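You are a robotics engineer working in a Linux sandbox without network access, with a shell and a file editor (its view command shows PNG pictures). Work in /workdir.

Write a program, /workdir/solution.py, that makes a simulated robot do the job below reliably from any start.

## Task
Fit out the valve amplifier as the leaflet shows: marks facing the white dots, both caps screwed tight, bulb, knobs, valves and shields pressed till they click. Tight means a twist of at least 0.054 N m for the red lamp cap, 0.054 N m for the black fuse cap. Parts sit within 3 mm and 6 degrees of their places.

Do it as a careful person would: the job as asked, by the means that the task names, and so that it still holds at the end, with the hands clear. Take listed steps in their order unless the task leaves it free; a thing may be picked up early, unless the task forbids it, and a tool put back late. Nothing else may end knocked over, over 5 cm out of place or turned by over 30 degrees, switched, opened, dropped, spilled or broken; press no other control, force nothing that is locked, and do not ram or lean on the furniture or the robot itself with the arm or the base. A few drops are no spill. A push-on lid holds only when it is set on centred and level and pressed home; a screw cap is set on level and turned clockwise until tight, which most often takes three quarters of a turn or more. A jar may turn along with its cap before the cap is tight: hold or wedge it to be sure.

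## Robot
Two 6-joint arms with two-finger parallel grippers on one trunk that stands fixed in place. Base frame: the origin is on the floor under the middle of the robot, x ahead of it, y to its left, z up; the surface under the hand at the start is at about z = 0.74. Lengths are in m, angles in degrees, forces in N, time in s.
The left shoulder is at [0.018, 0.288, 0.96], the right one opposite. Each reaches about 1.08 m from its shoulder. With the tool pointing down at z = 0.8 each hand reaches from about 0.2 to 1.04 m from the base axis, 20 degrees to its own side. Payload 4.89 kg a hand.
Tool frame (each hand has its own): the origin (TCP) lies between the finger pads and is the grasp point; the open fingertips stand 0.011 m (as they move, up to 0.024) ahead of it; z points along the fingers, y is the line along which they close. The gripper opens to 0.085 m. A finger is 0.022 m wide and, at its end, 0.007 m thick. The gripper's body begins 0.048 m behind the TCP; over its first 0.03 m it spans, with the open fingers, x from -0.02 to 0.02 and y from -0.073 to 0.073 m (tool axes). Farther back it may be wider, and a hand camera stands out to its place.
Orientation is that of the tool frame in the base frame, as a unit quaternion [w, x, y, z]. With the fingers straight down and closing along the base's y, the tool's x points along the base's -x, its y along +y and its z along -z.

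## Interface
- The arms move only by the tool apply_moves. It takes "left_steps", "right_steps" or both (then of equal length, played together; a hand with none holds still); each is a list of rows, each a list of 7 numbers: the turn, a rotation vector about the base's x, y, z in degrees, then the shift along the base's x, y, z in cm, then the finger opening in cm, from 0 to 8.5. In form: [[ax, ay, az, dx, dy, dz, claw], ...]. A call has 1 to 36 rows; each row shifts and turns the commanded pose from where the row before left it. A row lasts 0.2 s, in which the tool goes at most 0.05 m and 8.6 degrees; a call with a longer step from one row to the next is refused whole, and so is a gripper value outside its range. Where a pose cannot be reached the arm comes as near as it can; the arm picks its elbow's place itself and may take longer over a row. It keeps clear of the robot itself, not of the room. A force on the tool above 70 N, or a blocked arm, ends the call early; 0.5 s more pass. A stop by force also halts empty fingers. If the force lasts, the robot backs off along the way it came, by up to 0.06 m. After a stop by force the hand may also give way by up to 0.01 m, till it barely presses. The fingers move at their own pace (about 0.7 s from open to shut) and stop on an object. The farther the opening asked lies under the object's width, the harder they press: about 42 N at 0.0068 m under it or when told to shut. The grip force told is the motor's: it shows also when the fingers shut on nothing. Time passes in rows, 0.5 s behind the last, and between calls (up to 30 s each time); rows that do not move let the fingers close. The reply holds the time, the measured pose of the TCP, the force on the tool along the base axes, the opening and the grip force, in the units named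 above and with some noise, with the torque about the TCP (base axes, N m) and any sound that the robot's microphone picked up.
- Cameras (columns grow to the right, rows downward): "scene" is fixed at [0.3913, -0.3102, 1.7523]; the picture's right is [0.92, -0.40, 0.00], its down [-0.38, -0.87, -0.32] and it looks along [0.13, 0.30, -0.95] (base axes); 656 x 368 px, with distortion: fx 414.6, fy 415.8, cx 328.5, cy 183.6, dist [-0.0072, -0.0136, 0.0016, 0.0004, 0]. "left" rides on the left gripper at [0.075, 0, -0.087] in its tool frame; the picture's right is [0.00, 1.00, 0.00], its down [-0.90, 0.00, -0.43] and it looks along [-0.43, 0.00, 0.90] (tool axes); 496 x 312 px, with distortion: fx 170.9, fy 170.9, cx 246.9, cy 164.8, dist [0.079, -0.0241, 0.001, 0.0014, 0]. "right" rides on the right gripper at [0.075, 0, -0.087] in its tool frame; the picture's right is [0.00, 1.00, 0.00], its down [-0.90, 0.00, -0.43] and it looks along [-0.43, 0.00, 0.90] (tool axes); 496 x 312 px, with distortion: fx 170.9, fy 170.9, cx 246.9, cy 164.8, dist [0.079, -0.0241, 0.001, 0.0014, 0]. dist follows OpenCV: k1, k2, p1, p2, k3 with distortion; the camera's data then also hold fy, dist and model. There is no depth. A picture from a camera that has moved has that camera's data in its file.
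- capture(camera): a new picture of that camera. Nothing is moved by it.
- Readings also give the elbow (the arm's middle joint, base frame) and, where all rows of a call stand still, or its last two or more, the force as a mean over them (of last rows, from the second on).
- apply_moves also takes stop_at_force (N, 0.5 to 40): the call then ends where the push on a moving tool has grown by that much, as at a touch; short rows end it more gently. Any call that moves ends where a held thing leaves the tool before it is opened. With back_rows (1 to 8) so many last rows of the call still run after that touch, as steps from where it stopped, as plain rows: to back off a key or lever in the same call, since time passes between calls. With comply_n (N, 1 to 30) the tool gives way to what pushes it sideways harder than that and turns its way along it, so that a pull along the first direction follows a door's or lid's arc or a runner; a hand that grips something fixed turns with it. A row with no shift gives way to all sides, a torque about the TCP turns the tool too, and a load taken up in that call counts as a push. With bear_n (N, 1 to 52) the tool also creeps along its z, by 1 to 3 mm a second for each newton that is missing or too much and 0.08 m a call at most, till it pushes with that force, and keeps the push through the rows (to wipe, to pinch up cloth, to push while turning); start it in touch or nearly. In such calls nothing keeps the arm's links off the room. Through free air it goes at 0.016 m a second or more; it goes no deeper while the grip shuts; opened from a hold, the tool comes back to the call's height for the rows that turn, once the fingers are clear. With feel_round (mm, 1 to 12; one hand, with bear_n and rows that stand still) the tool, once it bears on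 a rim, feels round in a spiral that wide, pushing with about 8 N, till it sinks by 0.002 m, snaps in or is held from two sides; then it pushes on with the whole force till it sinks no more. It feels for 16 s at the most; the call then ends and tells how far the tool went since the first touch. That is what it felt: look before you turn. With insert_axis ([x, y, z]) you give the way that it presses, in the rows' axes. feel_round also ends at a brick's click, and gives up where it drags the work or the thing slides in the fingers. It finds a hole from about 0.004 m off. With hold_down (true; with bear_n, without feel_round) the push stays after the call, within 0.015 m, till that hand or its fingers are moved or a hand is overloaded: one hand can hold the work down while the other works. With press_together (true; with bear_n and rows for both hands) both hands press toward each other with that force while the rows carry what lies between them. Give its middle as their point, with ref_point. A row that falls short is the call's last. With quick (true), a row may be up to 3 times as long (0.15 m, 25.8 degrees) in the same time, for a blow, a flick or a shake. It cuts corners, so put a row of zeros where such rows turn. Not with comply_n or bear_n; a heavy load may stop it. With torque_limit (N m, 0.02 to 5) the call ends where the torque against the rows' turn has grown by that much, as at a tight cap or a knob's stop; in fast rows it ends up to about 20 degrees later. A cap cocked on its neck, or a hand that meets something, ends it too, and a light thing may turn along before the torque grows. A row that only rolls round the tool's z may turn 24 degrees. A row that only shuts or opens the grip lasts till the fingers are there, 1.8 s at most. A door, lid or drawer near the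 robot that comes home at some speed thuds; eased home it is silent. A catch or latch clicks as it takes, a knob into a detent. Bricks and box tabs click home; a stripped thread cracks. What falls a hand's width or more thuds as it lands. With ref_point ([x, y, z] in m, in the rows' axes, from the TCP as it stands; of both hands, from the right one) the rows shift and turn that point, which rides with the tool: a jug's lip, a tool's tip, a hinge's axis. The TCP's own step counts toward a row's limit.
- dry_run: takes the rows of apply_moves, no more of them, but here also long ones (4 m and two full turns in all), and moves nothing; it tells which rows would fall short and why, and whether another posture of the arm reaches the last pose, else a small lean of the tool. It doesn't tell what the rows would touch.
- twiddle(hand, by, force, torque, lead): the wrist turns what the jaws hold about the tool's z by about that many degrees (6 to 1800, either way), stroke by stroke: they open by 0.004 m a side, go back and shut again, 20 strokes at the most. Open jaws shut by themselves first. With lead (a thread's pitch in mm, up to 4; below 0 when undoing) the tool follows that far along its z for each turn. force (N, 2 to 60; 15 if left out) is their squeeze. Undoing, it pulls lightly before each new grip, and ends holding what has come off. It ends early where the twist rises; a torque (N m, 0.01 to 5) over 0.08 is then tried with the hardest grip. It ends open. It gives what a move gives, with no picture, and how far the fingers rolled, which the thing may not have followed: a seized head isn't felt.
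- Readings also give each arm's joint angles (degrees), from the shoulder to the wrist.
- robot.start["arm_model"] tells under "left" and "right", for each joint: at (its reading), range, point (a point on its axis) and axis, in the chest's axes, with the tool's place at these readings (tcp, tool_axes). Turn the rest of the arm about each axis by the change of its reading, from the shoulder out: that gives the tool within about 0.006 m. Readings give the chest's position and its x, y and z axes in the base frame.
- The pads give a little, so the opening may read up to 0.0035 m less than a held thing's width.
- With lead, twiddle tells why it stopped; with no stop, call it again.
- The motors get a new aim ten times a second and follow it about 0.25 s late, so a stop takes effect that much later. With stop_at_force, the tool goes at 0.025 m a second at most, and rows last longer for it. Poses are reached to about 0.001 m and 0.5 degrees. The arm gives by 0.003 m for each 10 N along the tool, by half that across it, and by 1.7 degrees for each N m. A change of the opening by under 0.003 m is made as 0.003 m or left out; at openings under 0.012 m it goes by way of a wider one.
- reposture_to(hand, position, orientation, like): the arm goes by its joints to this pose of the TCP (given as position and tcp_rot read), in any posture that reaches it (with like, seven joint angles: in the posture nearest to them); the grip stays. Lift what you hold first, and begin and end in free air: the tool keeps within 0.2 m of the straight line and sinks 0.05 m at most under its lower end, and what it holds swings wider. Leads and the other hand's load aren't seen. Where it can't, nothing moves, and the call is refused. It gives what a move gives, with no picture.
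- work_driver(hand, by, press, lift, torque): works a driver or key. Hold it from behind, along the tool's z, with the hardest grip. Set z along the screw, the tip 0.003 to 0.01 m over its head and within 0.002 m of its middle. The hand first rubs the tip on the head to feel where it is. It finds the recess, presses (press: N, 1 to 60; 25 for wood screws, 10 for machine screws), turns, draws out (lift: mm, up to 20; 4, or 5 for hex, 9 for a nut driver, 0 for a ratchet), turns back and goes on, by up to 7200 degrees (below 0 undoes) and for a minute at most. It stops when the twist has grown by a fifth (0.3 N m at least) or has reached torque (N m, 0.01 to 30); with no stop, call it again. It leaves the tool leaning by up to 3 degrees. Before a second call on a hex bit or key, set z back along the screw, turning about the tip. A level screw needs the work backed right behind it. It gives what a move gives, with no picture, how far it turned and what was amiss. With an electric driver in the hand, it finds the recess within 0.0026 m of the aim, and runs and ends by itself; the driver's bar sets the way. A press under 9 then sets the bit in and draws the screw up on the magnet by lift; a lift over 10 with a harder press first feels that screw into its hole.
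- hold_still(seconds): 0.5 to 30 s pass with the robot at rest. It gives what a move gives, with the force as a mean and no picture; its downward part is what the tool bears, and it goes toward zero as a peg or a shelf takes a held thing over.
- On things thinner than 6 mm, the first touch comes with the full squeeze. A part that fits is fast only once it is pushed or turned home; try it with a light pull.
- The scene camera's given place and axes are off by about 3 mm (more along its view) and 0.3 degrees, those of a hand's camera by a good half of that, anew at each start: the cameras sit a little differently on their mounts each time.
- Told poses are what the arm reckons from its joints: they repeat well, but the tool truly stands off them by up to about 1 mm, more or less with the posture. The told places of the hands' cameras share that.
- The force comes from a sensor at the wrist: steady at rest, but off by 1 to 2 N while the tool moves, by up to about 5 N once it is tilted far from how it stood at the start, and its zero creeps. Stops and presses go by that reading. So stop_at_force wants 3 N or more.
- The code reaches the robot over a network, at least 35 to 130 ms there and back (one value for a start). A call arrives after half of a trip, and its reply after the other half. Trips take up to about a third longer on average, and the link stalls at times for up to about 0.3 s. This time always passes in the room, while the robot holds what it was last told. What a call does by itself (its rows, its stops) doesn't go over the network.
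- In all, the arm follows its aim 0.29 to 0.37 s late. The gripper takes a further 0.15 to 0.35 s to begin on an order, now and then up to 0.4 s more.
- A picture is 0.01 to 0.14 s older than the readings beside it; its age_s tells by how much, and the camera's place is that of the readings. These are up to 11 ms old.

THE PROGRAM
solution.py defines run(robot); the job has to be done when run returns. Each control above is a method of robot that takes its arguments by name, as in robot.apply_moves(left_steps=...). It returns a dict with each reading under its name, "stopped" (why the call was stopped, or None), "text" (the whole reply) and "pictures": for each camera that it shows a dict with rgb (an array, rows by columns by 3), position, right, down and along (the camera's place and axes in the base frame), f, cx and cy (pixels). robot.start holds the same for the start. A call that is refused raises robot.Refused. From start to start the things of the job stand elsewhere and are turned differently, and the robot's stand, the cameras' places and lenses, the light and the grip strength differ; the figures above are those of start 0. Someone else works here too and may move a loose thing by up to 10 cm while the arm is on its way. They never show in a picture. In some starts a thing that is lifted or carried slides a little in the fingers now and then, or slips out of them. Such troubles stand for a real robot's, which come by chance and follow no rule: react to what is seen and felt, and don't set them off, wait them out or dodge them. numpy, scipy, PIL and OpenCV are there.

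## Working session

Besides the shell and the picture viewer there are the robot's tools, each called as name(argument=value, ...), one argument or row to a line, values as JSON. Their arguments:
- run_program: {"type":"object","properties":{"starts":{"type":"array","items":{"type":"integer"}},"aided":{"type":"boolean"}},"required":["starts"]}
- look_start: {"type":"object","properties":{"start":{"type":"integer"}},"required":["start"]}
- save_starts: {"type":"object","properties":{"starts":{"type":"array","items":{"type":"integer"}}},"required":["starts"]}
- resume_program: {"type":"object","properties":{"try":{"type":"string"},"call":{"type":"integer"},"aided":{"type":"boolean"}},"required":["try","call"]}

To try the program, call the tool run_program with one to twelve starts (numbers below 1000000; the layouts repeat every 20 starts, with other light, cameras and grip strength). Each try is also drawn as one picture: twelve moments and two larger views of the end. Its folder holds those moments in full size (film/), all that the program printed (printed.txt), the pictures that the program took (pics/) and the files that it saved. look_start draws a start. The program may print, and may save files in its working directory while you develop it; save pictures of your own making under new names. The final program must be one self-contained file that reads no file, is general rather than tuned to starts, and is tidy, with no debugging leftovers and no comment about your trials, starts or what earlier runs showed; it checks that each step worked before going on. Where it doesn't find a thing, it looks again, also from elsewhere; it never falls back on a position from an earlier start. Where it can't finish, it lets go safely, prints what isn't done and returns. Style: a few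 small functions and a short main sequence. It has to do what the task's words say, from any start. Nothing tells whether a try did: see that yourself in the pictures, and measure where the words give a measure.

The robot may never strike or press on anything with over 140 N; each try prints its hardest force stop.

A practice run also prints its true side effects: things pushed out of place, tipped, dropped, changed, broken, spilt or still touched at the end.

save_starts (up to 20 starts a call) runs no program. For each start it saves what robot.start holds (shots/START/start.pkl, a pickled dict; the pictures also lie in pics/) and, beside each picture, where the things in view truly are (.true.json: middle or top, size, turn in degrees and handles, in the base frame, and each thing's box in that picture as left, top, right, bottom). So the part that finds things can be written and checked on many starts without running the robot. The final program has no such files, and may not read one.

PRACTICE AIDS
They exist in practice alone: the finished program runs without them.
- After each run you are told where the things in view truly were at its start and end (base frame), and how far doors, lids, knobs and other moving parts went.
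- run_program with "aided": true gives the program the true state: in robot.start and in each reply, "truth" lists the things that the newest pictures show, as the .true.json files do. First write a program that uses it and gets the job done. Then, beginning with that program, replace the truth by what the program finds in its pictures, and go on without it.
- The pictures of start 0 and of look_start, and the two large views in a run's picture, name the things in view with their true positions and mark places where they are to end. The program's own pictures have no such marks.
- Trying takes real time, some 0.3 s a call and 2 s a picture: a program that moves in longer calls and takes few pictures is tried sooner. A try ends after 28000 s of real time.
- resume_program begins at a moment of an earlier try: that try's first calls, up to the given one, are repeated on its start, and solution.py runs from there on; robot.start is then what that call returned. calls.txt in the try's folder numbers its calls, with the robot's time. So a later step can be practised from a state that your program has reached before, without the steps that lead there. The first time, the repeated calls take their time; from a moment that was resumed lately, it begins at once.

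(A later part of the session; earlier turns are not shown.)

```bash
cd /workdir && cat src/3_bench.py src/4_find.py
```

```text
# ---------------------------------------------------------------- maps of the bench

CELL = 0.002
ORIGIN = np.array([0.0, -0.9])
CELLS = (650, 900)
PLACES = ORIGIN + CELL * grid(*map(np.arange, CELLS))


def cell(points):
    """Row and column of points in a map of the bench."""
    index = np.rint((points[..., :2] - ORIGIN) / CELL).astype(int)
    return index[..., 0].clip(0, CELLS[0] - 1), index[..., 1].clip(0, CELLS[1] - 1)


def window(centre, reach):
    return tuple(map(slice, cell(centre - reach), cell(centre + reach)))


def halved(area):
    """The places of a window at half the cells' size."""
    return grid(*[(start + CELL * (np.arange(2 * span.start, 2 * span.stop) - 0.5) / 2)
                  for start, span in zip(ORIGIN, area)])


def footprint(solids):
    mask = np.zeros(CELLS, np.uint8)
    for points in solids:
        cv2.fillConvexPoly(mask, cv2.convexHull(np.stack(cell(points)[::-1], -1).astype(np.int32)), 1)
    return mask


def tones_of(view, table):
    """A picture's brightness, redness and blueness against those of the mat on the table, as logarithms."""
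    tone, area = np.log(view.rgb + 12) @ np.float32([[0.33, 1, 0], [0.34, -1, -1], [0.33, 0, 1]]), window(view.at, 0.25)
    below, free = view.sample(at_height(PLACES[area], TABLE), tone, view.free)
    tone, mat = tone - np.median(below[(free * table[area] > 0.99) & (np.abs(below[..., 1:]).max(-1) < 0.25)], 0), 0
    for spread in (0.3, 0.2, 0.12):
        weight = view.free * np.exp(-0.5 * (((tone - mat) / np.float32([spread, 0.06, 0.06])) ** 2).sum(-1))
        sums = cv2.resize(np.dstack([tone * weight[..., None], weight]), None, fx=0.25, fy=0.25,
                          interpolation=cv2.INTER_AREA)
        sums = cv2.GaussianBlur(sums, (0, 0), 1.2 / (view.at[2] - TABLE))
        mat = cv2.resize(sums[..., :3] / (sums[..., 3:] + 0.005), tone.shape[1::-1])
    return tone - mat


class Plan:
    """The table as seen from above, in tones, pieced together from views."""

    def __init__(self):
        self.tones = np.zeros((*CELLS, 4), np.float32)
        self.weights = np.full(CELLS, 1e-4, np.float32)

    def add(self, views, table):
        """Each view counts most straight below its camera, and there replaces what was seen before."""
        self.weights = np.minimum(self.weights, 0.02)
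        for view in views:
            height = view.at[2] - TABLE
            area = window(view.at, 0.9 * height)
            tone, free = view.sample(at_height(halved(area), TABLE + 0.012), tones_of(view, table), view.free)
            plain = cv2.morphologyEx(tone[..., 0], cv2.MORPH_OPEN, disc(3))
            glints = cv2.GaussianBlur(np.minimum(tone[..., 0] - plain, 0.3), (0, 0), 1.5)
            tone, free = (cv2.resize(image, None, fx=0.5, fy=0.5, interpolation=cv2.INTER_AREA)
                          for image in (np.dstack([plain, tone[..., 1:], glints]), free))
            weight = (free > 0.99) * np.exp(-((PLACES[area] - view.at[:2]) ** 2).sum(-1) / (0.3 * height) ** 2)
            self.weights[area] += weight
            self.tones[area] += (tone - self.tones[area]) * (weight / self.weights[area])[..., None]

    def wipe(self, part):
        self.tones[cv2.dilate(footprint(part.solids()), disc(2)) > 0] = 0

    def wood(self):
        tan = (np.abs(self.tones[..., 1] - 0.21) < 0.1) & (np.abs(self.tones[..., 2] + 0.33) < 0.15)
        return cv2.morphologyEx(tan.astype(np.uint8), cv2.MORPH_OPEN, disc(2))

    def pieces(self, length, width):
        """The middle and heading of the wooden things of a size."""
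        for outline in cv2.findContours(self.wood(), cv2.RETR_EXTERNAL, cv2.CHAIN_APPROX_NONE)[0]:
            middle, sides, angle = cv2.minAreaRect(np.ascontiguousarray(outline[..., ::-1]))
            if np.abs(CELL * np.sort(sides) - [width, length]).max() < 0.18 * length:
                yield ORIGIN + CELL * np.array(middle), angle + 90 * (sides[1] > sides[0])

    def grey(self, darkest):
        light, colour = self.tones[..., 0], np.abs(self.tones[..., 1:3]).max(-1)
        return ((colour < 0.09) & (darkest < light) & (light < 0.2) & (self.weights > 3e-4)).astype(np.uint8)

    def mat(self, covered):
        """The mat, with an area where it is known to be covered, and with the gaps closed that things on it make."""
        bare = cv2.morphologyEx(self.grey(-0.2) * (self.tones[..., 3] < 0.03), cv2.MORPH_OPEN, disc(4))
        _, labels, stats, _ = cv2.connectedComponentsWithStats(bare)
        bare = np.isin(labels, 1 + np.flatnonzero(stats[1:, cv2.CC_STAT_AREA] > 0.008 / CELL ** 2))
        return cv2.morphologyEx(bare | covered, cv2.MORPH_CLOSE, np.ones((75, 75), np.uint8))

    def search(self, kinds, dropped, region):
        """What may be parts at rest in a region of the mat. Those of a kind that was dropped may have toppled."""
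        if not region.any():
            return []
        tones = self.tones * (1 - cv2.dilate(self.wood(), disc(1)))[..., None]
        column, row, width, height = cv2.boundingRect(cv2.dilate(region, np.ones((51, 51))))
        area = np.s_[row:row + height, column:column + width]
        places, wanted, found = PLACES[area], region[area], []
        toppled = [(kind, pitch) for kind, pitch in TOPPLED_PITCHES if kind in dropped and kind in kinds]
        for kind, pitch in [(kind, kind.pitch) for kind in dict.fromkeys(kinds)] + toppled:
            fits, headings = match(tones[area], kind, pitch, np.arange(0, 360, 12), CELL)
            fits *= wanted
            for _ in range(kinds.count(kind) + 5):
                best = peak(fits)
                if fits[best] > 0.5:
                    found.append(refine(tones, at_rest(kind, places[best], headings[best], pitch)))
                    fits[np.linalg.norm(places - places[best], axis=-1) < 1.5 * kind.radius] = 0
        return found


def refine(tones, part):
    """A roughly placed part's exact place and heading, tried both ways round."""
    area = window(part.middle, part.kind.length / 2 + 0.018)
    places, tones = halved(area), cv2.resize(tones[area], None, fx=2, fy=2, interpolation=cv2.INTER_CUBIC)
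    angles = np.add.outer([0, 180], part.heading + np.arange(-9, 10, 2)).ravel() % 360
    fits, headings = match(tones, part.kind, part.pitch, angles, CELL / 2)
    fits *= np.linalg.norm(places - part.middle[:2], axis=-1) < 0.007
    weights = (fits - fits.max() + 0.015).clip(0) * (np.abs(wrap(headings - headings[peak(fits)])) < 90)
    return at_rest(part.kind, np.tensordot(weights, places) / weights.sum(), headings[peak(fits)], part.pitch, fits.max())


class Obstacles:
    """A height map, grown by the room that the gripper and the arm want round them."""

    def __init__(self, heights, margin):
        self.near = (cv2.dilate if margin > 0 else cv2.erode)(heights, disc(abs(margin) / CELL))
        ball = 0.065 ** 2 - ((4 * CELL * grid(*[np.arange(-8, 9)] * 2)) ** 2).sum(-1)
        coarse = cv2.dilate(heights, disc(2))[2::4, 2::4]
        coarse = grey_dilation(coarse, footprint=ball > 0, structure=np.sqrt(ball.clip(0)))
        self.far = cv2.resize(coarse, CELLS[::-1])

    def room(self, arm, poses, opening, load=()):
        """For each of an array of poses, how far the tool could sink; NaN where it is out of reach."""
        boxes = [*gripper_boxes(round(opening, 3)), *load]
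        margins = np.concatenate([np.full(len(box), 0 if i < 4 else 0.005) for i, box in enumerate(boxes)])
        points = poses.at[:, None] + np.concatenate(boxes) @ poses.axes.transpose(0, 2, 1)
        links, in_reach = arm.links(poses)
        room = np.minimum((points[..., 2] - self.near[cell(points)] - margins).min(1),
                          (links[..., 2] - self.far[cell(links)]).min(1))
        return np.where(in_reach, room, np.nan)

    def free(self, arm, poses, opening):
        """Those of a list of poses that an arm can take."""
        room = self.room(arm, Pose(*map(np.array, zip(*poses))), opening)
        return [pose for pose, free in zip(poses, room >= 0) if free]


# ---------------------------------------------------------------- the bench

class Frame(NamedTuple):
    """The place of the amplifier, or of the middle of the leaflet's foot."""
    x: float
    y: float
    yaw: float

    def point(self, u, v, z=DECK):
        u, v, z = (np.asarray(value)[..., None] for value in (u, v, z))
        return [self.x, self.y, 0] + u * level(self.yaw) + v * level(self.yaw + 90) + z * UP

    def box(self, *spans):
        return self.point(*grid(*[np.linspace(*span, 5) for span in spans]).reshape(-1, 3).T)

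    def map(self):
        """u and v of each cell of the bench."""
        return [(PLACES - self[:2]) @ level(self.yaw + turn)[:2] for turn in (0, 90)]


class Bench:
    """What is known of the things on the table, and the arms' ways among them."""

    def __init__(self, robot):
        self.arms = [Arm(robot, "left"), Arm(robot, "right")]
        self.amp = self.leaflet = None
        self.plan = Plan()
        self.clutter = np.full(CELLS, TABLE + 0.12, np.float32)
        self.table = None
        self.candidates, self.parts, self.missed, self.dropped, self.loaded = [], [], [], [], []
        self.worker = self.arms[1]
        self.watched = self.laid = self.deck_view = None

    def solids(self, without=None):
        """The amplifier and what stands on it, but for one seat."""
        amp = self.amp
        solids = [amp.box((-0.087, 0.095), (-0.151, 0.151), (TABLE, DECK)),
                  amp.box((0.037, 0.088), (-0.128, -0.046), (DECK, DECK + 0.064)),
                  amp.box((0.04, 0.088), (-0.016, 0.109), (DECK, DECK + 0.053))]
        for seat in SEATS:
            top = min(other.clear for other in SEATS if other.shares_place(seat))
            if seat in self.loaded:
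                top = (seat.inside if seat is self.loaded[-1] else seat.home) + seat.kind.length
            if not (without and without.shares_place(seat)):
                ring = seat.kind.width / 2 * level(np.arange(0, 360, 30))
                solids.append(np.concatenate([amp.point(seat.u, seat.v, z) + ring for z in (DECK, top)]))
        return solids

    def heights(self, part=None, seat=None):
        """The height of everything, but for a part and a seat."""
        heights = self.clutter.copy()
        heights[:round(0.22 / CELL)] = 0.82
        others = self.parts + [other for other in self.candidates if other.stands]
        loose = [solid for other in others if not part or other.distance(part.middle) > 0.007 for solid in other.solids()]
        for solid in loose + (self.solids(seat) if self.amp else []):
            np.maximum(heights, footprint([solid]) * np.float32(solid[:, 2].max()), out=heights)
        return heights

    def wanted(self):
        return [seat.kind for seat in SEATS if seat not in self.loaded]

    def misses(self, part):
        """How often the fingers have failed to find such a part there."""
        return sum(other.kind is part.kind and other.distance(part.middle) < 0.008 for other in self.missed)

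    def take_in(self, views, centre, reach):
        """Brings the list of loose parts and the clutter up to date round a point."""
        leaflet = self.leaflet.box((0, 0.15), (-0.21, 0.21), (TABLE, TABLE))
        leaflet = np.concatenate([leaflet, leaflet + 1.9 * np.outer((leaflet - leaflet[0]) @ level(self.leaflet.yaw), UP)])
        for view in views:
            view.hide([leaflet, *self.solids()])
        self.plan.add(views, footprint([self.amp.box((-0.22, 0.2), (-0.32, 0.4), (0, 0))]))
        mat = self.plan.mat(footprint(self.solids()))
        region = cv2.dilate(mat, disc(8)) * (np.linalg.norm(PLACES - centre[:2], axis=-1) < reach) * (self.backdrop() < 0.02)
        kept = [part for part in self.candidates if part.distance(centre) > reach - 0.005 or part.stands or part.on_deck]
        kinds = [kind for kind in self.wanted() if kind is not FUSE or not any(p.kind is FUSE and p.in_wood for p in kept)]
        self.candidates = kept + [part._replace(fit=part.fit * 0.87 ** self.misses(part))
                                  for part in self.plan.search(kinds, self.dropped, region)]
        self.parts = assign(self.candidates, self.wanted())
        self.map_clutter(mat)

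    def backdrop(self):
        """The height of the sloping leaflets and the wall behind."""
        (u, v), (behind, along) = self.amp.map(), self.leaflet.map()
        leaflets = np.maximum((behind + 0.004) * (np.abs(along) < 0.218), (u - 0.19) * ((v > 0.39) | (v < -0.55)))
        return np.maximum(2 * leaflets, u > 0.39)

    def map_clutter(self, mat):
        """What is neither mat nor part is taken as a finger high."""
        self.table = footprint([PLACES[mat > 0]])
        resting = footprint(solid for part in self.parts if not part.stands for solid in part.solids())
        known = self.plan.grey(-2) * cv2.dilate(mat, disc(8)) | cv2.dilate(resting, disc(1))
        beyond = CELL * cv2.distanceTransform(1 - self.table, cv2.DIST_L2, 3) * (self.amp.map()[0] > -0.2)
        rise = np.maximum(0.021 * self.table, (beyond - 0.04).clip(0, 0.08))
        rise *= cv2.morphologyEx(1 - known, cv2.MORPH_OPEN, disc(3))
        self.clutter = (TABLE + np.maximum(rise, self.backdrop())).astype(np.float32)

    def watcher(self, part):
        """The arm for which a part has just been looked at, if it has."""
        return self.watched[0] if self.watched and part.distance(self.watched[1]) < 0.012 else None

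    def remove(self, part):
        self.plan.wipe(part)
        self.candidates = [other for other in self.candidates if not other.overlaps(part)]
        self.parts = [other for other in self.parts if not other.overlaps(part)]
        self.watched = None

    def travel(self, arm, goal):
        """Up, across as low as is safe, and down to a pose, with the other arm out of the way."""
        for other in self.arms:
            if other is not arm and goal is not arm.home and np.linalg.norm(other.pose.at - other.home.at) > 0.02:
                self.travel(other, other.home)
        obstacles, start = Obstacles(self.heights(), 0.01), arm.pose
        load = [arm.held.in_tool(np.concatenate(arm.held.part.solids()))] if arm.held else []
        hub = np.array([0.48, 0.15 * arm.sign, DECK + 0.1])
        for via in ([], [start._replace(at=goal.at)], [goal._replace(at=start.at)],
                    [start._replace(at=hub), goal._replace(at=hub)],
                    [Pose(start.at, start.yaw), Pose(hub, start.yaw), Pose(hub, goal.yaw), Pose(goal.at, goal.yaw)]):
            corners = [start, *via, goal]
            way = Pose(*map(np.concatenate, zip(*(arm.between(a, b, 0.01) for a, b in zip(corners, corners[1:])))))
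            top = np.nanmax(way.at[:, 2] - obstacles.room(arm, way, arm.opening, load)) + 0.01
            if arm.links(way)[1][3:].all() and top < DECK + 0.3:
                break
        corners = [pose.raised(max(0, min(top, DECK + 0.3) - pose.at[2])) for pose in corners]
        if arm.move(*corners, goal, step=0.02 if arm.held else 0.04):
            raise Trouble(f"the arm was stopped on its way: {arm.reply['stopped']}")

    def look_from(self, eyes, yaws, arms=None):
        """A picture with the camera at the first of some points that an arm can bring it to."""
        obstacles = Obstacles(self.heights(), 0.012)
        for eye in np.atleast_2d(eyes):
            poses = [Pose(eye, yaw).carrying([0.075, 0, -0.087]) for yaw in yaws]
            for arm in arms or sorted(self.arms, key=lambda arm: np.linalg.norm(arm.base - eye)):
                for pose in obstacles.free(arm, poses, arm.opening):
                    self.travel(arm, pose)
                    return arm.look()
        return None

    def look_down(self, place, arm=None):
        """A picture from close above a place, or failing that from nearer the amplifier."""
        inward = level(heading(self.amp.point(-0.1, 0) - place))
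        eyes = [at_height(place[:2], TABLE + height) + aside * inward
                for aside in (0, 0.04, 0.08) for height in (0.17, 0.21, 0.25)]
        yaws = [0, 45, -45, 90, -90, 135, -135, 180]
        return (arm and self.look_from(eyes[:3], yaws, [arm])) or self.look_from(eyes, yaws)


# ---------------------------------------------------------------- finding the amplifier

def find_panel(view):
    """The amplifier's rough place by its red panel, and how well that matches."""
    best = (-1, None)
    pattern = np.pad(np.ones((19, 100), np.float32) / 1900, 7, constant_values=-1 / 1862)
    for yaw in range(-40, 41, 2):
        frame = Frame(0.6, 0, yaw)
        u, v = np.arange(-0.3, 0.3, 0.003), np.arange(-0.5, 0.5, 0.003)
        rgb, = view.sample(frame.point(u[:, None], v), view.rgb)
        redness = np.clip(rgb @ np.float32([1, -2, 1]) / (rgb.sum(-1) + 30) / 0.15, 0, 1)
        _, score, _, (column, row) = cv2.minMaxLoc(cv2.matchTemplate(redness, pattern, cv2.TM_CCORR))
        if score > best[0]:
            best = (score, Frame(*frame.point(u[row + 16] + 0.0573, v[column + 56] + 0.0015)[:2], yaw))
    return best


def find_dots(view, amp, reach):
    """The white dots near where they are expected, as (number, pixel)."""
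    step, near = 0.0004, 12
    offsets = np.arange(-round(reach / step) - 20, round(reach / step) + 21) * step
    patches, answers = [amp.point(u + offsets[:, None], v + offsets) for u, v in DOTS], []
    for patch in patches:
        rgb, free = view.sample(patch, view.rgb, view.free)
        white = cv2.GaussianBlur(rgb.min(-1), (0, 0), 2.5)
        spot = white - np.max([np.roll(white, way, (0, 1)) + np.roll(white, np.negative(way), (0, 1))
                               for way in ((0, 10), (7, 7), (10, 0), (7, -7))], 0) / 2
        answers.append(np.where(cv2.erode(free, np.ones((25, 25))) > 0.99, spot, 0))
    together = sum(answer.clip(0, 30) for answer in answers)[20:-20, 20:-20]
    row, column = np.add(peak(cv2.GaussianBlur(together, (0, 0), 2)), 20)
    close = np.s_[row - near:row + near + 1, column - near:column + near + 1]
    found = []
    for number, (patch, answer) in enumerate(zip(patches, answers)):
        weight = (answer[close] - 0.6 * answer[close].max()).clip(0)
        if answer[close].max() > 8 and weight[1:-1, 1:-1].sum() > 0.97 * weight.sum():
            found.append((number, view.project(np.tensordot(weight, patch[close]) / weight.sum())))
    return found


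def fit_dots(views, amp, reach, mount=()):
    """The amplifier's place from the dots in some views; given a mount, that is fitted too."""
    dots = [find_dots(view, amp, reach) for view in views]
    if sum(map(len, dots)) < 5 * len(views):
        raise Trouble("the white dots are not seen")

    def errors(x):
        places = Frame(*x[:3]).point(*np.transpose(DOTS))
        for view in views if len(mount) else []:
            view.remount(x[3:])
        gaps = [view.project(places[number]) - pixel for view, found in zip(views, dots) for number, pixel in found]
        return np.concatenate([*gaps, 50 * (x[3:] - mount)])

    x = least_squares(errors, [*amp, *mount], loss="cauchy", f_scale=0.3, x_scale="jac").x
    return Frame(*x[:3]), x[3:]


def find_amplifier(bench):
    for x, y in ((0.5, 0.03), (0.5, 0.25), (0.5, -0.25), (0.62, 0.1), (0.62, -0.1)):
        view = bench.look_from(np.array([x, y, TABLE + 0.42]), [0])
        score, amp = find_panel(view) if view else (0, None)
        if score > 0.2:
            bench.amp = amp
            return
    raise Trouble("the amplifier is not found")


def calibrate(bench, arm):
    """Finds how an arm's camera sits on it, and where that arm has the amplifier."""
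    amp = bench.amp
    spots = [(-0.08, 0, 0.22, 0), (-0.06, 0.07, 0.2, 0), (-0.06, -0.07, 0.2, 0),
             (-0.03, -0.09, 0.21, 85), (-0.03, 0.09, 0.21, -85)]
    views = [bench.look_from(amp.point(u, v, DECK + z), [amp.yaw + yaw], arms=[arm]) for u, v, z, yaw in spots]
    views = [view for view in views if view]
    amp, _ = fit_dots(views[:1], amp, 0.06)
    for _ in range(3):
        amp, arm.mount = fit_dots(views, amp, 0.006, arm.mount)
    bench.amp = arm.amp = amp


def amplifier_stays(bench):
    """Whether the white dots still show where the amplifier was found."""
    amp = bench.worker.amp
    view = bench.look_from(amp.point(-0.03, 0, DECK + 0.225), amp.yaw + np.array([0, 45, -45]), [bench.worker])
    bench.deck_view = bench.deck_view or view
    dots = find_dots(view, amp, 0.006) if view else []
    gaps = [np.linalg.norm(view.project(amp.point(*DOTS[number])) - pixel) for number, pixel in dots]
    return len(gaps) >= 4 and np.percentile(gaps, 70) < 1


def find_leaflet(views, amp):
    """The leaflet's foot is the long edge from mat to white behind the amplifier."""
    u, v, found = np.arange(0.13, 0.27, 0.002), np.arange(-0.4, 0.4, 0.004), []
    for frame in (amp._replace(yaw=amp.yaw + turn) for turn in range(-8, 9)):
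        points = frame.point(u[:, None], v, TABLE)
        light, free = np.stack([view.sample(points, np.log(view.rgb[..., 1] + 12), view.free) for view in views], 1)
        weight = free[:, 4:] * free[:, :-4] * (np.linalg.norm(points[2:-2] - [[[view.at]] for view in views], axis=-1) ** -4)
        edge = ((light[:, 4:] - light[:, :-4]).clip(-0.3, 0.3) * weight).sum(0) / (weight.sum(0) + 1)
        edge = cv2.blur(edge, (105, 3))
        row, column = peak(edge)
        found.append((edge.max(), Frame(*points[row + 2, column, :2], frame.yaw)))
    return max(found)[1]


# ---------------------------------------------------------------- finding the parts

def standing(kind, place, fit):
    foot = TABLE + {FUSE: 0.005, SMALL: 0.012}.get(kind, 0.0075)
    return Part(kind, at_height(place, foot + kind.length / 2), 0, 90, fit)


def holes(bench):
    """The fuse and the valves as they would stand in each hole of their block and rack."""
    found = [standing(FUSE, middle + way * level(angle)[:2], 0.65)
             for middle, angle in bench.plan.pieces(0.08, 0.03) for way in (0.02, -0.02)]
    for middle, angle in bench.plan.pieces(0.18, 0.1):
        inward = level(angle + 90)[:2] * np.sign(level(angle + 90)[:2] @ (bench.amp[:2] - middle))
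        found += [standing(kind, middle + side * inward + way * level(angle)[:2], 0.65) for way in (-0.06, 0, 0.06)
                  for kind, side in ((SMALL, -0.025), (POWER, 0.025), (RECTIFIER, 0.025))]
    return found


def find_top(view, table, part):
    """A standing part where its top shows best as a disc of metal with wood round it; it fits by over 0.7 if it does."""
    places, radius = halved(window(part.middle, 0.035)), part.kind.width / 2
    tone, = view.sample(at_height(places, part.point(part.kind.length - radius / 2)[2]), tones_of(view, table))
    metal = ((tone[..., 2] + 0.28) / 0.17).clip(0, 1) * ((tone[..., 0] + 0.35) / 0.3).clip(0, 1)
    inner, outer = (disc(size).astype(np.float32) for size in (900 * radius, 1000 * radius + 4))
    top, both = cv2.filter2D(metal, -1, inner), cv2.filter2D(metal, -1, outer)
    fits = top / inner.sum() - (both - top) / (outer.sum() - inner.sum())
    fits *= np.linalg.norm(places - part.middle[:2], axis=-1) < 0.01
    weights = (fits - 0.85 * fits.max()).clip(0) + 1e-9
    return standing(part.kind, np.tensordot(weights, places) / weights.sum(), (fits.max() > 0.35) * (0.8 + fits.max() / 6))


def find_upright(views, table, part, reach=0.01):
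    """A long part that stands on the mat near a place; it fits by over 0.7 if all views show its upper end there."""
    kind, places, found = part.kind, halved(window(part.middle, reach + 0.02)), []
    top = at_height(places, TABLE + kind.length - kind.width / 4 * (kind is not SHIELD))
    lights = [view.sample(top, tones_of(view, table)[..., 0] * view.free)[0] for view in views]
    shares = np.linalg.norm(grid(*[np.arange(-20, 21)] * 2), axis=-1) / (500 * kind.width)
    for pitch, profile, gain in [(90, WASHER, 0.2), (-90, RIM, 0.3)] if kind is SHIELD else [(90, DOME, 0.18)]:
        tone = np.interp(shares, SHARES, profile)
        weight = np.float32((shares < 1.25) & np.isfinite(tone))
        tone = weight * np.nan_to_num(tone)
        fits = np.min([2 * cv2.filter2D(light, -1, tone) / (cv2.filter2D(light ** 2, -1, weight) + (tone ** 2).sum())
                       for light in lights], 0) * (np.linalg.norm(places - part.middle[:2], axis=-1) < reach)
        found.append(at_rest(kind, places[peak(fits)], 0, pitch, 0.6 + gain * fits.max()))
    return max(found, key=lambda other: other.fit)


def oriented(bench, view, part):
    """A part with the heading that its outline does not tell. A dropped knob that shows no mark is upside down."""
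    laid, backward = bench.laid, False
    if part.kind in KNOBS and abs(part.pitch) == 90 and not part.on_deck:
        mark = find_mark(view, part._replace(pitch=90))
        return part._replace(heading=mark or 0, pitch=-90 if mark is None and part.kind in bench.dropped else 90)
    if part.kind is SMALL and part.pitch == 0:
        backward = like_getter(view, part, -1) > like_getter(view, part, 1)
    if laid and part.kind is laid.kind and part.kind in (SHIELD, FUSE_CAP) and part.distance(laid.middle) < 0.05:
        backward = abs(wrap(part.heading - laid.heading)) > 90
    return part._replace(heading=wrap(part.heading + 180 * backward))


def inspect(bench, part, arm=None, reach=0.07):
    """Looks at a part from close above, and puts right what is known of it and its neighbours."""
    view = bench.look_down(part.middle, arm)
    if not view:
        return bench.remove(part)
    if part.stands:
        found = [find_top(view, bench.table, other) if other.in_wood else find_upright([view], bench.table, other)
                 for other in bench.candidates if other.stands and other.overlaps(part)]
        bench.candidates = [other for other in bench.candidates if not (other.stands and other.overlaps(part))]
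        bench.candidates += [other for other in found if other.fit > 0.7 and bench.misses(other) < 3]
    bench.take_in([view], part.middle, reach)
    bench.watched = arm or view.arm, part.middle
    bench.parts = [oriented(bench, view, other) if bench.watcher(other) else other for other in bench.parts]


def search_deck(bench, kind):
    """Looks whether a part has come to lie on the amplifier, by what has changed in the picture of it."""
    before, amp = bench.deck_view, bench.amp
    bench.travel(before.arm, before.pose)
    places = amp.point(np.arange(-0.12, 0.11, 0.001)[:, None], np.arange(-0.18, 0.18, 0.001), DECK + kind.height + 0.001)
    (old, old_free), (new, new_free) = (view.sample(places, np.log(view.rgb + 12), view.free)
                                        for view in (before, before.arm.look()))
    new -= np.median(new - old, (0, 1))
    change = np.maximum(new - cv2.dilate(old, disc(1)), cv2.erode(old, disc(1)) - new).max(-1) * (old_free * new_free > 0.99)
    count, labels = cv2.connectedComponents(cv2.morphologyEx(np.uint8(change > 0.3), cv2.MORPH_CLOSE, disc(2)))
    bench.candidates = [part for part in bench.candidates if not part.on_deck]
    for blob in (places[labels == label] for label in range(1, count)):
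        middle = blob.mean(0)
        u, v = (values[cell(middle)] for values in amp.map())
        if len(blob) > 1e6 * kind.radius * kind.length and abs(u) < 0.083 and abs(v) < 0.144:
            bench.candidates.append(Part(kind, middle, heading(np.linalg.eigh(np.cov(blob.T))[1][:, -1]), kind.pitch, 0.99))
    bench.parts, bench.watched = assign(bench.candidates, bench.wanted()), None


def search_mat(bench, fallen):
    """Looks for a part round where it fell. A long one may have landed on its end, so the camera first keeps high."""
    if fallen.kind.length > 0.05:
        eyes = at_height(fallen.middle[:2] + [[0, 0.035], [0, -0.035]], TABLE + 0.25)
        views = [view for view in (bench.look_from(eye, [0, 45, -45]) for eye in eyes) if view]
        upright = views and find_upright(views, bench.table, fallen, 0.09)
        bench.candidates += [upright] if upright and upright.fit > 0.7 else []
    inspect(bench, fallen, reach=0.11)


def survey(bench, shift=0.0):
    """Looks over the whole table, and closely at what is doubtful."""
    amp, views = bench.amp, []
    for v in np.arange(0.3 + shift, -0.31 - shift, -0.2):
        for u, yaws in ((-0.19, [0]), (-0.03, [0]), (0.14, [0, *(-np.copysign([60, 100, 140], v))])):
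            views.append(bench.look_from(amp.point(u + shift / 2, v, TABLE + 0.26), amp.yaw + np.array(yaws)))
    views, seen = [view for view in views if view], []
    bench.candidates = [part for part in bench.candidates if part.stands and part.toppled]
    bench.leaflet = find_leaflet(views, amp)
    bench.take_in(views, amp.point(0, 0), 0.5)
    bench.candidates += holes(bench)
    bench.parts = assign(bench.candidates, bench.wanted())
    for _ in range(14):
        for part in bench.parts:
            if part.fit < 0.7 and (part.in_wood or all(part.distance(place) > 0.01 for place in seen)):
                seen.append(part.middle)
                inspect(bench, part)
                break
    bench.candidates = [part for part in bench.candidates if not part.in_wood or part.fit > 0.7]
    bench.parts = assign(bench.candidates, bench.wanted())


def get_ready(bench):
    bench.deck_view = None
    find_amplifier(bench)
    for arm in bench.arms:
        calibrate(bench, arm)
    survey(bench)
```

```bash
cd /workdir && cat src/5_hands.py
```

```text
# ---------------------------------------------------------------- picking up

class Grasp(NamedTuple):
    """A part as it rests, and the pose in which an arm takes it with fingers that close to a width."""
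    arm: Arm
    part: Part
    pose: Pose
    width: float
    opening: float

    def in_tool(self, points):
        return (points - self.pose.at) @ self.pose.axes

    @property
    def foot(self):
        return self.in_tool(self.part.point(0))

    def moved(self, place, angle):
        """The same grasp of the part at rest in another place. One that has toppled is tipped over on the way."""
        part, pose = self.part, self.pose
        tipped = part.toppled and pose.tilt > 40
        laid = at_rest(part.kind, place, angle, part.kind.pitch if tipped else part.pitch)
        yaw = angle + (90 + part.pitch if tipped and part.stands else pose.yaw - part.heading)
        pose = Pose(laid.middle + 0.004 * tipped * UP, yaw, pose.tilt - 75 * tipped, pose.lean)
        return self._replace(part=laid, pose=pose.carrying(self.in_tool(part.middle)))


def fingers_at(tips, width, *angles):
    return Pose(tips, *angles).carrying([0, 0, fingertip(width)])


def across(part, length, spare, turn, *angles):
    """Fingers on both sides of a part, with their lowest corner just over the ground and well below its middle.

    Turned askew, they bring a lying part into line as they close.
    """
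    kind, aim = part.kind, Pose(part.point(length), part.heading + turn, *angles)
    sine, cosine = np.abs(level(90 - turn * (abs(part.pitch) < 90))[:2])
    opening = (2 * kind.radius + 0.022 * sine) / cosine + spare
    down, (along, aside) = aim._replace(tilt=0).axes[:, 2], np.abs(aim.axes[2, :2])
    for ground in DECK + np.array([0.002, 0.0072, 0.0124]) if part.on_deck else [TABLE]:
        depth = min(aim.at[2] - ground, 0.017) - 0.0006 - aside * (opening / 2 + 0.008)
        tips = aim.at + (0.011 * along - depth) / down[2] * down
        if depth > 0.0023 and opening < WIDE:
            yield fingers_at(tips, kind.width, *aim[1:]), kind.width, opening


def ways_to_fit(part, spare):
    """Poses, widths and openings of the grasps in which a part can be stood on its foot."""
    kind = part.kind
    if abs(part.pitch) == 90:
        tips = part.point(kind.hold if kind.length < 0.05 else kind.length - 0.024)
        for tilt, yaw in product((0, 8, 15, -15, 24), sorted(wrap(part.heading + 22.5 + np.arange(0, 360, 45)), key=abs)):
            yield fingers_at(tips + abs(tilt) / 10000 * UP, kind.width, yaw, tilt), kind.width, kind.width + 0.001 + spare
        return
    for shift, tilt in product([0, -0.004, 0.004] if kind.length > 0.05 else [0], (45, 52, 38)):
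        yield from across(part, kind.hold + shift, spare, 0, tilt)


def ways_to_shift(part, spare):
    """Poses, widths and openings of the grasps in which a part can be put down elsewhere, the plainest first."""
    kind = part.kind
    for turn, tilt in product(range(0, 360, 45) if abs(part.pitch) == 90 else [0], (45, 52)) if part.toppled else ():
        yield from across(part, 0.6 * kind.length, spare, turn, tilt)
    if abs(part.pitch) == 90:
        yield from [] if part.in_wood else ways_to_fit(part, spare)
        return
    shifts = [0, 0.12, -0.12, 0.24, -0.24] if kind.length > 0.05 else [0]
    ways = product((0, 7, 14, -14, 25, -25), (0, 4, -4, 9, -9, 15, -15, 22, -22), shifts, (0, 180))
    for tilt, lean, shift, turn in sorted(ways, key=lambda way: np.abs(way) @ [1, 2, 50, 0]):
        yield from across(part, kind.length * (0.5 + shift), spare, turn, tilt, lean)
    ways = product((0, 7, 14), np.arange(-0.008, 0.009, 0.002), (0, 5, -5, 10, -10), (90, -90)) if kind.length < 0.06 else ()
    for tilt, aside, skew, turn in sorted(ways, key=lambda way: np.abs(way) @ [1, 2000, 1, 0]):
        if abs(aside) + abs(np.radians(skew)) * kind.length / 2 < 0.0085:
            tips = part.middle + (0.001 + tilt / 5000 - kind.height) * UP + aside * level(part.heading + 90)
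            yield fingers_at(tips, kind.length, part.heading + turn + skew, tilt), kind.length, kind.length + spare
    ways = product((15, -15, 30, -30, 40, -40, 50, -50), (0, 14), (0, 4, -4, 8, -8), (0, 180)) if kind.length > 0.06 else ()
    for skew, tilt, lean, turn in ways:
        yield from across(part, kind.length / 2, spare, turn + skew, tilt, lean)


def seat_pose(grasp, seat, obstacles):
    """The pose that has a grasped part at home in its seat, or None."""
    amp, part = grasp.arm.amp, grasp.part
    tilt = grasp.pose.tilt + part.pitch - 90
    turns = [grasp.pose.yaw - part.heading] if part.kind in KNOBS else [0, 15, -15, 30, -30, 50, -50]
    poses = [Pose(amp.point(seat.u, seat.v, seat.home), amp.yaw + turn, tilt).carrying(grasp.foot) for turn in turns]
    return next(iter(obstacles.free(grasp.arm, poses, grasp.width + 0.008)), None)


def find_grasp(bench, part, care, seat=None):
    """A grasp with so much spare opening and margin; given a seat, one that reaches it too."""
    spare, margin = care
    around, at_seat = Obstacles(bench.heights(part), margin), seat and Obstacles(bench.heights(part, seat), 0.002)
    watcher = bench.watcher(part)
    for arm in sorted(bench.arms, key=lambda arm: (arm is not watcher, np.linalg.norm(arm.base - part.middle))):
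        for way in (ways_to_fit if seat else ways_to_shift)(part, spare):
            grasp = Grasp(arm, part, *way)
            if around.free(arm, [grasp.pose], grasp.opening) and (not seat or seat_pose(grasp, seat, at_seat)):
                return grasp
    return None


def pick_up(bench, grasp):
    arm, part, pose = grasp[:3]
    arm.opening = grasp.opening
    bench.travel(arm, pose.raised(0.045))
    arm.settle(pose.raised(0.045))
    if not arm.move(pose.raised(0.004), step=0.005, stop_at_force=6):
        arm.move(pose)
        arm.settle(pose)
        arm.grip(grasp.width - 0.007)
        shift = (arm.pose.at - pose.at) @ pose.axes * [1, 0, 1] @ pose.axes.T
        arm.held = grasp._replace(pose=pose._replace(at=pose.at + shift, tilt=arm.pose.tilt))
    if not arm.holds:
        arm.held = None
        arm.grip(grasp.opening)
        arm.move(pose.raised(0.045), step=0.01)
        bench.missed.append(part)
        inspect(bench, part, arm, 0.11)
        raise Trouble(f"the fingers did not find the {part.kind.name}")
    bench.remove(part)
    arm.move(arm.pose.raised(0.03), step=0.01)
    check_hold(arm)


def check_hold(arm):
    if not arm.holds:
        raise Trouble(f"the {arm.held.part.kind.name} has left the fingers")


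def let_go(arm, rise=0.04):
    arm.grip(arm.width + 0.008)
    arm.held = None
    arm.move(arm.pose.raised(rise), step=0.015)


def lay_aside(bench, arm):
    """Puts the part in the hand down in the open, turned so that it can be taken up for its seat."""
    held, heights = arm.held, bench.heights()
    seat = next(seat for seat in SEATS if seat.kind is held.part.kind and seat not in bench.loaded)
    clearance = CELL * cv2.distanceTransform(bench.table * (heights < TABLE + 0.001), cv2.DIST_L2, 3)
    merit = clearance.clip(0, 0.06) - 0.05 * np.linalg.norm(PLACES - bench.amp.point(-0.15, 0)[:2], axis=-1)
    around = Obstacles(heights, 0.006)
    for _ in range(25):
        place = PLACES[peak(merit)]
        merit[np.linalg.norm(PLACES - place, axis=-1) < 0.025] = -1
        for angle in (180, 135, -135, 90, -90, 45, -45):
            laid = held.moved(place, angle)
            if (clearance[cell(laid.part.point(np.linspace(0, laid.part.kind.length, 9)))].min() > laid.part.kind.radius + 0.012
                    and around.free(arm, [laid.pose], held.opening)
                    and (held.part.toppled or find_grasp(bench, laid.part, ROOMY, seat))):
                bench.travel(arm, laid.pose.raised(0.04))
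                if not arm.move(laid.pose.raised(0.008), step=0.005, stop_at_force=6):
                    arm.lower(0.016, 3)
                let_go(arm)
                bench.laid = laid.part
                bench.candidates += [laid.part] * laid.part.stands
                return inspect(bench, laid.part, arm)
    raise Trouble("there is no room on the mat")


def ways_to_nudge(part):
    """A lying part's shift, and where the shut fingertips start and end that roll it aside or push it along."""
    kind, along, side = part.kind, level(part.heading), level(part.heading + 90)
    top = part.point(0.35 * kind.length if kind is POWER else kind.length / 2) + kind.radius * UP
    for shift in (0.006 * side, -0.006 * side):
        yield shift, top, top + 2 * shift
    for way, length, aside in product((along, -along), (0.03, 0.06, 0.1), (0, 0.004, -0.004, 0.008, -0.008)):
        behind = part.middle - (kind.length / 2 + 0.015) * way + aside * side + (0.003 - kind.height) * UP
        yield length * way, behind, behind + (length + 0.006) * way


def find_nudge(bench, part):
    """The nudge that wins a part the most room for the least way: the arm, the shift, and the first and last pose."""
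    if abs(part.pitch) == 90:
        return None
    heights, radius = bench.heights(part), part.kind.radius
    obstacles = Obstacles(heights, 0.002)
    floor = bench.table * (heights < part.middle[2] - 0.002) * (heights > part.middle[2] - radius - 0.003)
    gaps = (CELL * cv2.distanceTransform(floor, cv2.DIST_L2, 3) - radius).clip(None, 0.03)
    body = part.point(np.linspace(radius / 2, part.kind.length - radius / 2, 12))
    now = gaps[cell(body)]

    def merit(shift):
        passed = gaps[cell(body + np.linspace(0, 1, 12)[:, None, None] * shift)]
        return (passed[-1] - now).mean() - 0.05 * np.linalg.norm(shift) if passed.min() > min(now.min(), 0) - 0.003 else -1

    for shift, *tips in sorted(ways_to_nudge(part), key=lambda way: -merit(way[0])):
        for arm in sorted(bench.arms, key=lambda arm: np.linalg.norm(arm.base - part.middle)):
            for turn, tilt in product((0, 180, 90, -90, 45, -45, 135, -135), (0, 10)) if merit(shift) > 0 else ():
                poses = [fingers_at(point, 0, heading(shift) + turn, tilt) for point in np.linspace(*tips, 6)]
                if len(obstacles.free(arm, poses, 0)) == len(poses):
                    return arm, shift, poses[0], poses[-1]
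    return None


def nudge(bench, part):
    """Gets a lying part out from what it lies against."""
    found = find_nudge(bench, part)
    if not found:
        bench.missed.append(part)
        inspect(bench, part)
        raise Trouble(f"the {part.kind.name} is out of reach")
    arm, shift, start, end = found
    arm.opening = 0
    bench.travel(arm, start.raised(0.03))
    arm.settle(start.raised(0.03))
    if np.linalg.norm(shift) < 0.01:
        arm.lower(0.036, 3)
        arm.rows([[0, 0, 0, *(shift / 5)]] * 10 + [np.zeros(6)] * 3, bear_n=3)
    elif not arm.move(start, step=0.002, stop_at_force=4):
        arm.move(end, step=0.003, stop_at_force=5)
    arm.move(arm.pose.raised(0.03), step=0.002)
    inspect(bench, part._replace(middle=part.middle + shift), arm, 0.11)


ROOMY, CLOSE, TIGHT, BRUSHING = (0.014, 0.004), (0.008, 0.002), (0.005, 0), (0.005, -0.002)


def choose_grasp(bench, parts, seat):
    """The best grasp of any of some parts, and whether it leads straight to the seat."""
    for care, direct in ((ROOMY, True), (CLOSE, True), (ROOMY, False), (CLOSE, False), (TIGHT, True), (TIGHT, False)):
        for part in parts:
            awkward = part.toppled or part.on_deck or bench.misses(part) and not part.in_wood
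            grasp = not (direct and awkward) and find_grasp(bench, part, care, direct and seat)
            if grasp:
                return grasp, direct
    for other in bench.parts:
        if other.kind is not seat.kind and any(other.overlaps(part, 1.5) for part in parts):
            grasp = find_grasp(bench, other, CLOSE)
            if grasp:
                return grasp, False
    return None if find_nudge(bench, parts[0]) else find_grasp(bench, parts[0], BRUSHING), False


def fetch(bench, seat, surveys):
    """Brings a part for a seat into a hand, shifting it or its neighbours first where it must. Returns that arm."""
    for _ in range(16):
        parts = [part for part in bench.parts if part.kind is seat.kind and (part.fit > 0.7 or not surveys)]
        parts = [part for part in parts if part.on_deck] or parts
        parts.sort(key=lambda part: (not bench.watcher(part), -part.fit))
        if not parts:
            if not surveys:
                break
            bench.missed = bench.missed if surveys[1:] else []
            survey(bench, surveys.pop())
            continue
        grasp, direct = choose_grasp(bench, parts, seat)
        part = grasp.part if grasp else parts[0]
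        if not bench.watcher(part) or grasp and grasp.arm is not bench.watcher(part):
            inspect(bench, part, grasp and grasp.arm)
        elif not grasp:
            nudge(bench, part)
            if part.on_deck:
                search_deck(bench, part.kind)
        else:
            pick_up(bench, grasp)
            if direct:
                return grasp.arm
            lay_aside(bench, grasp.arm)
    raise Trouble(f"no {seat.kind.name} could be picked up")
```

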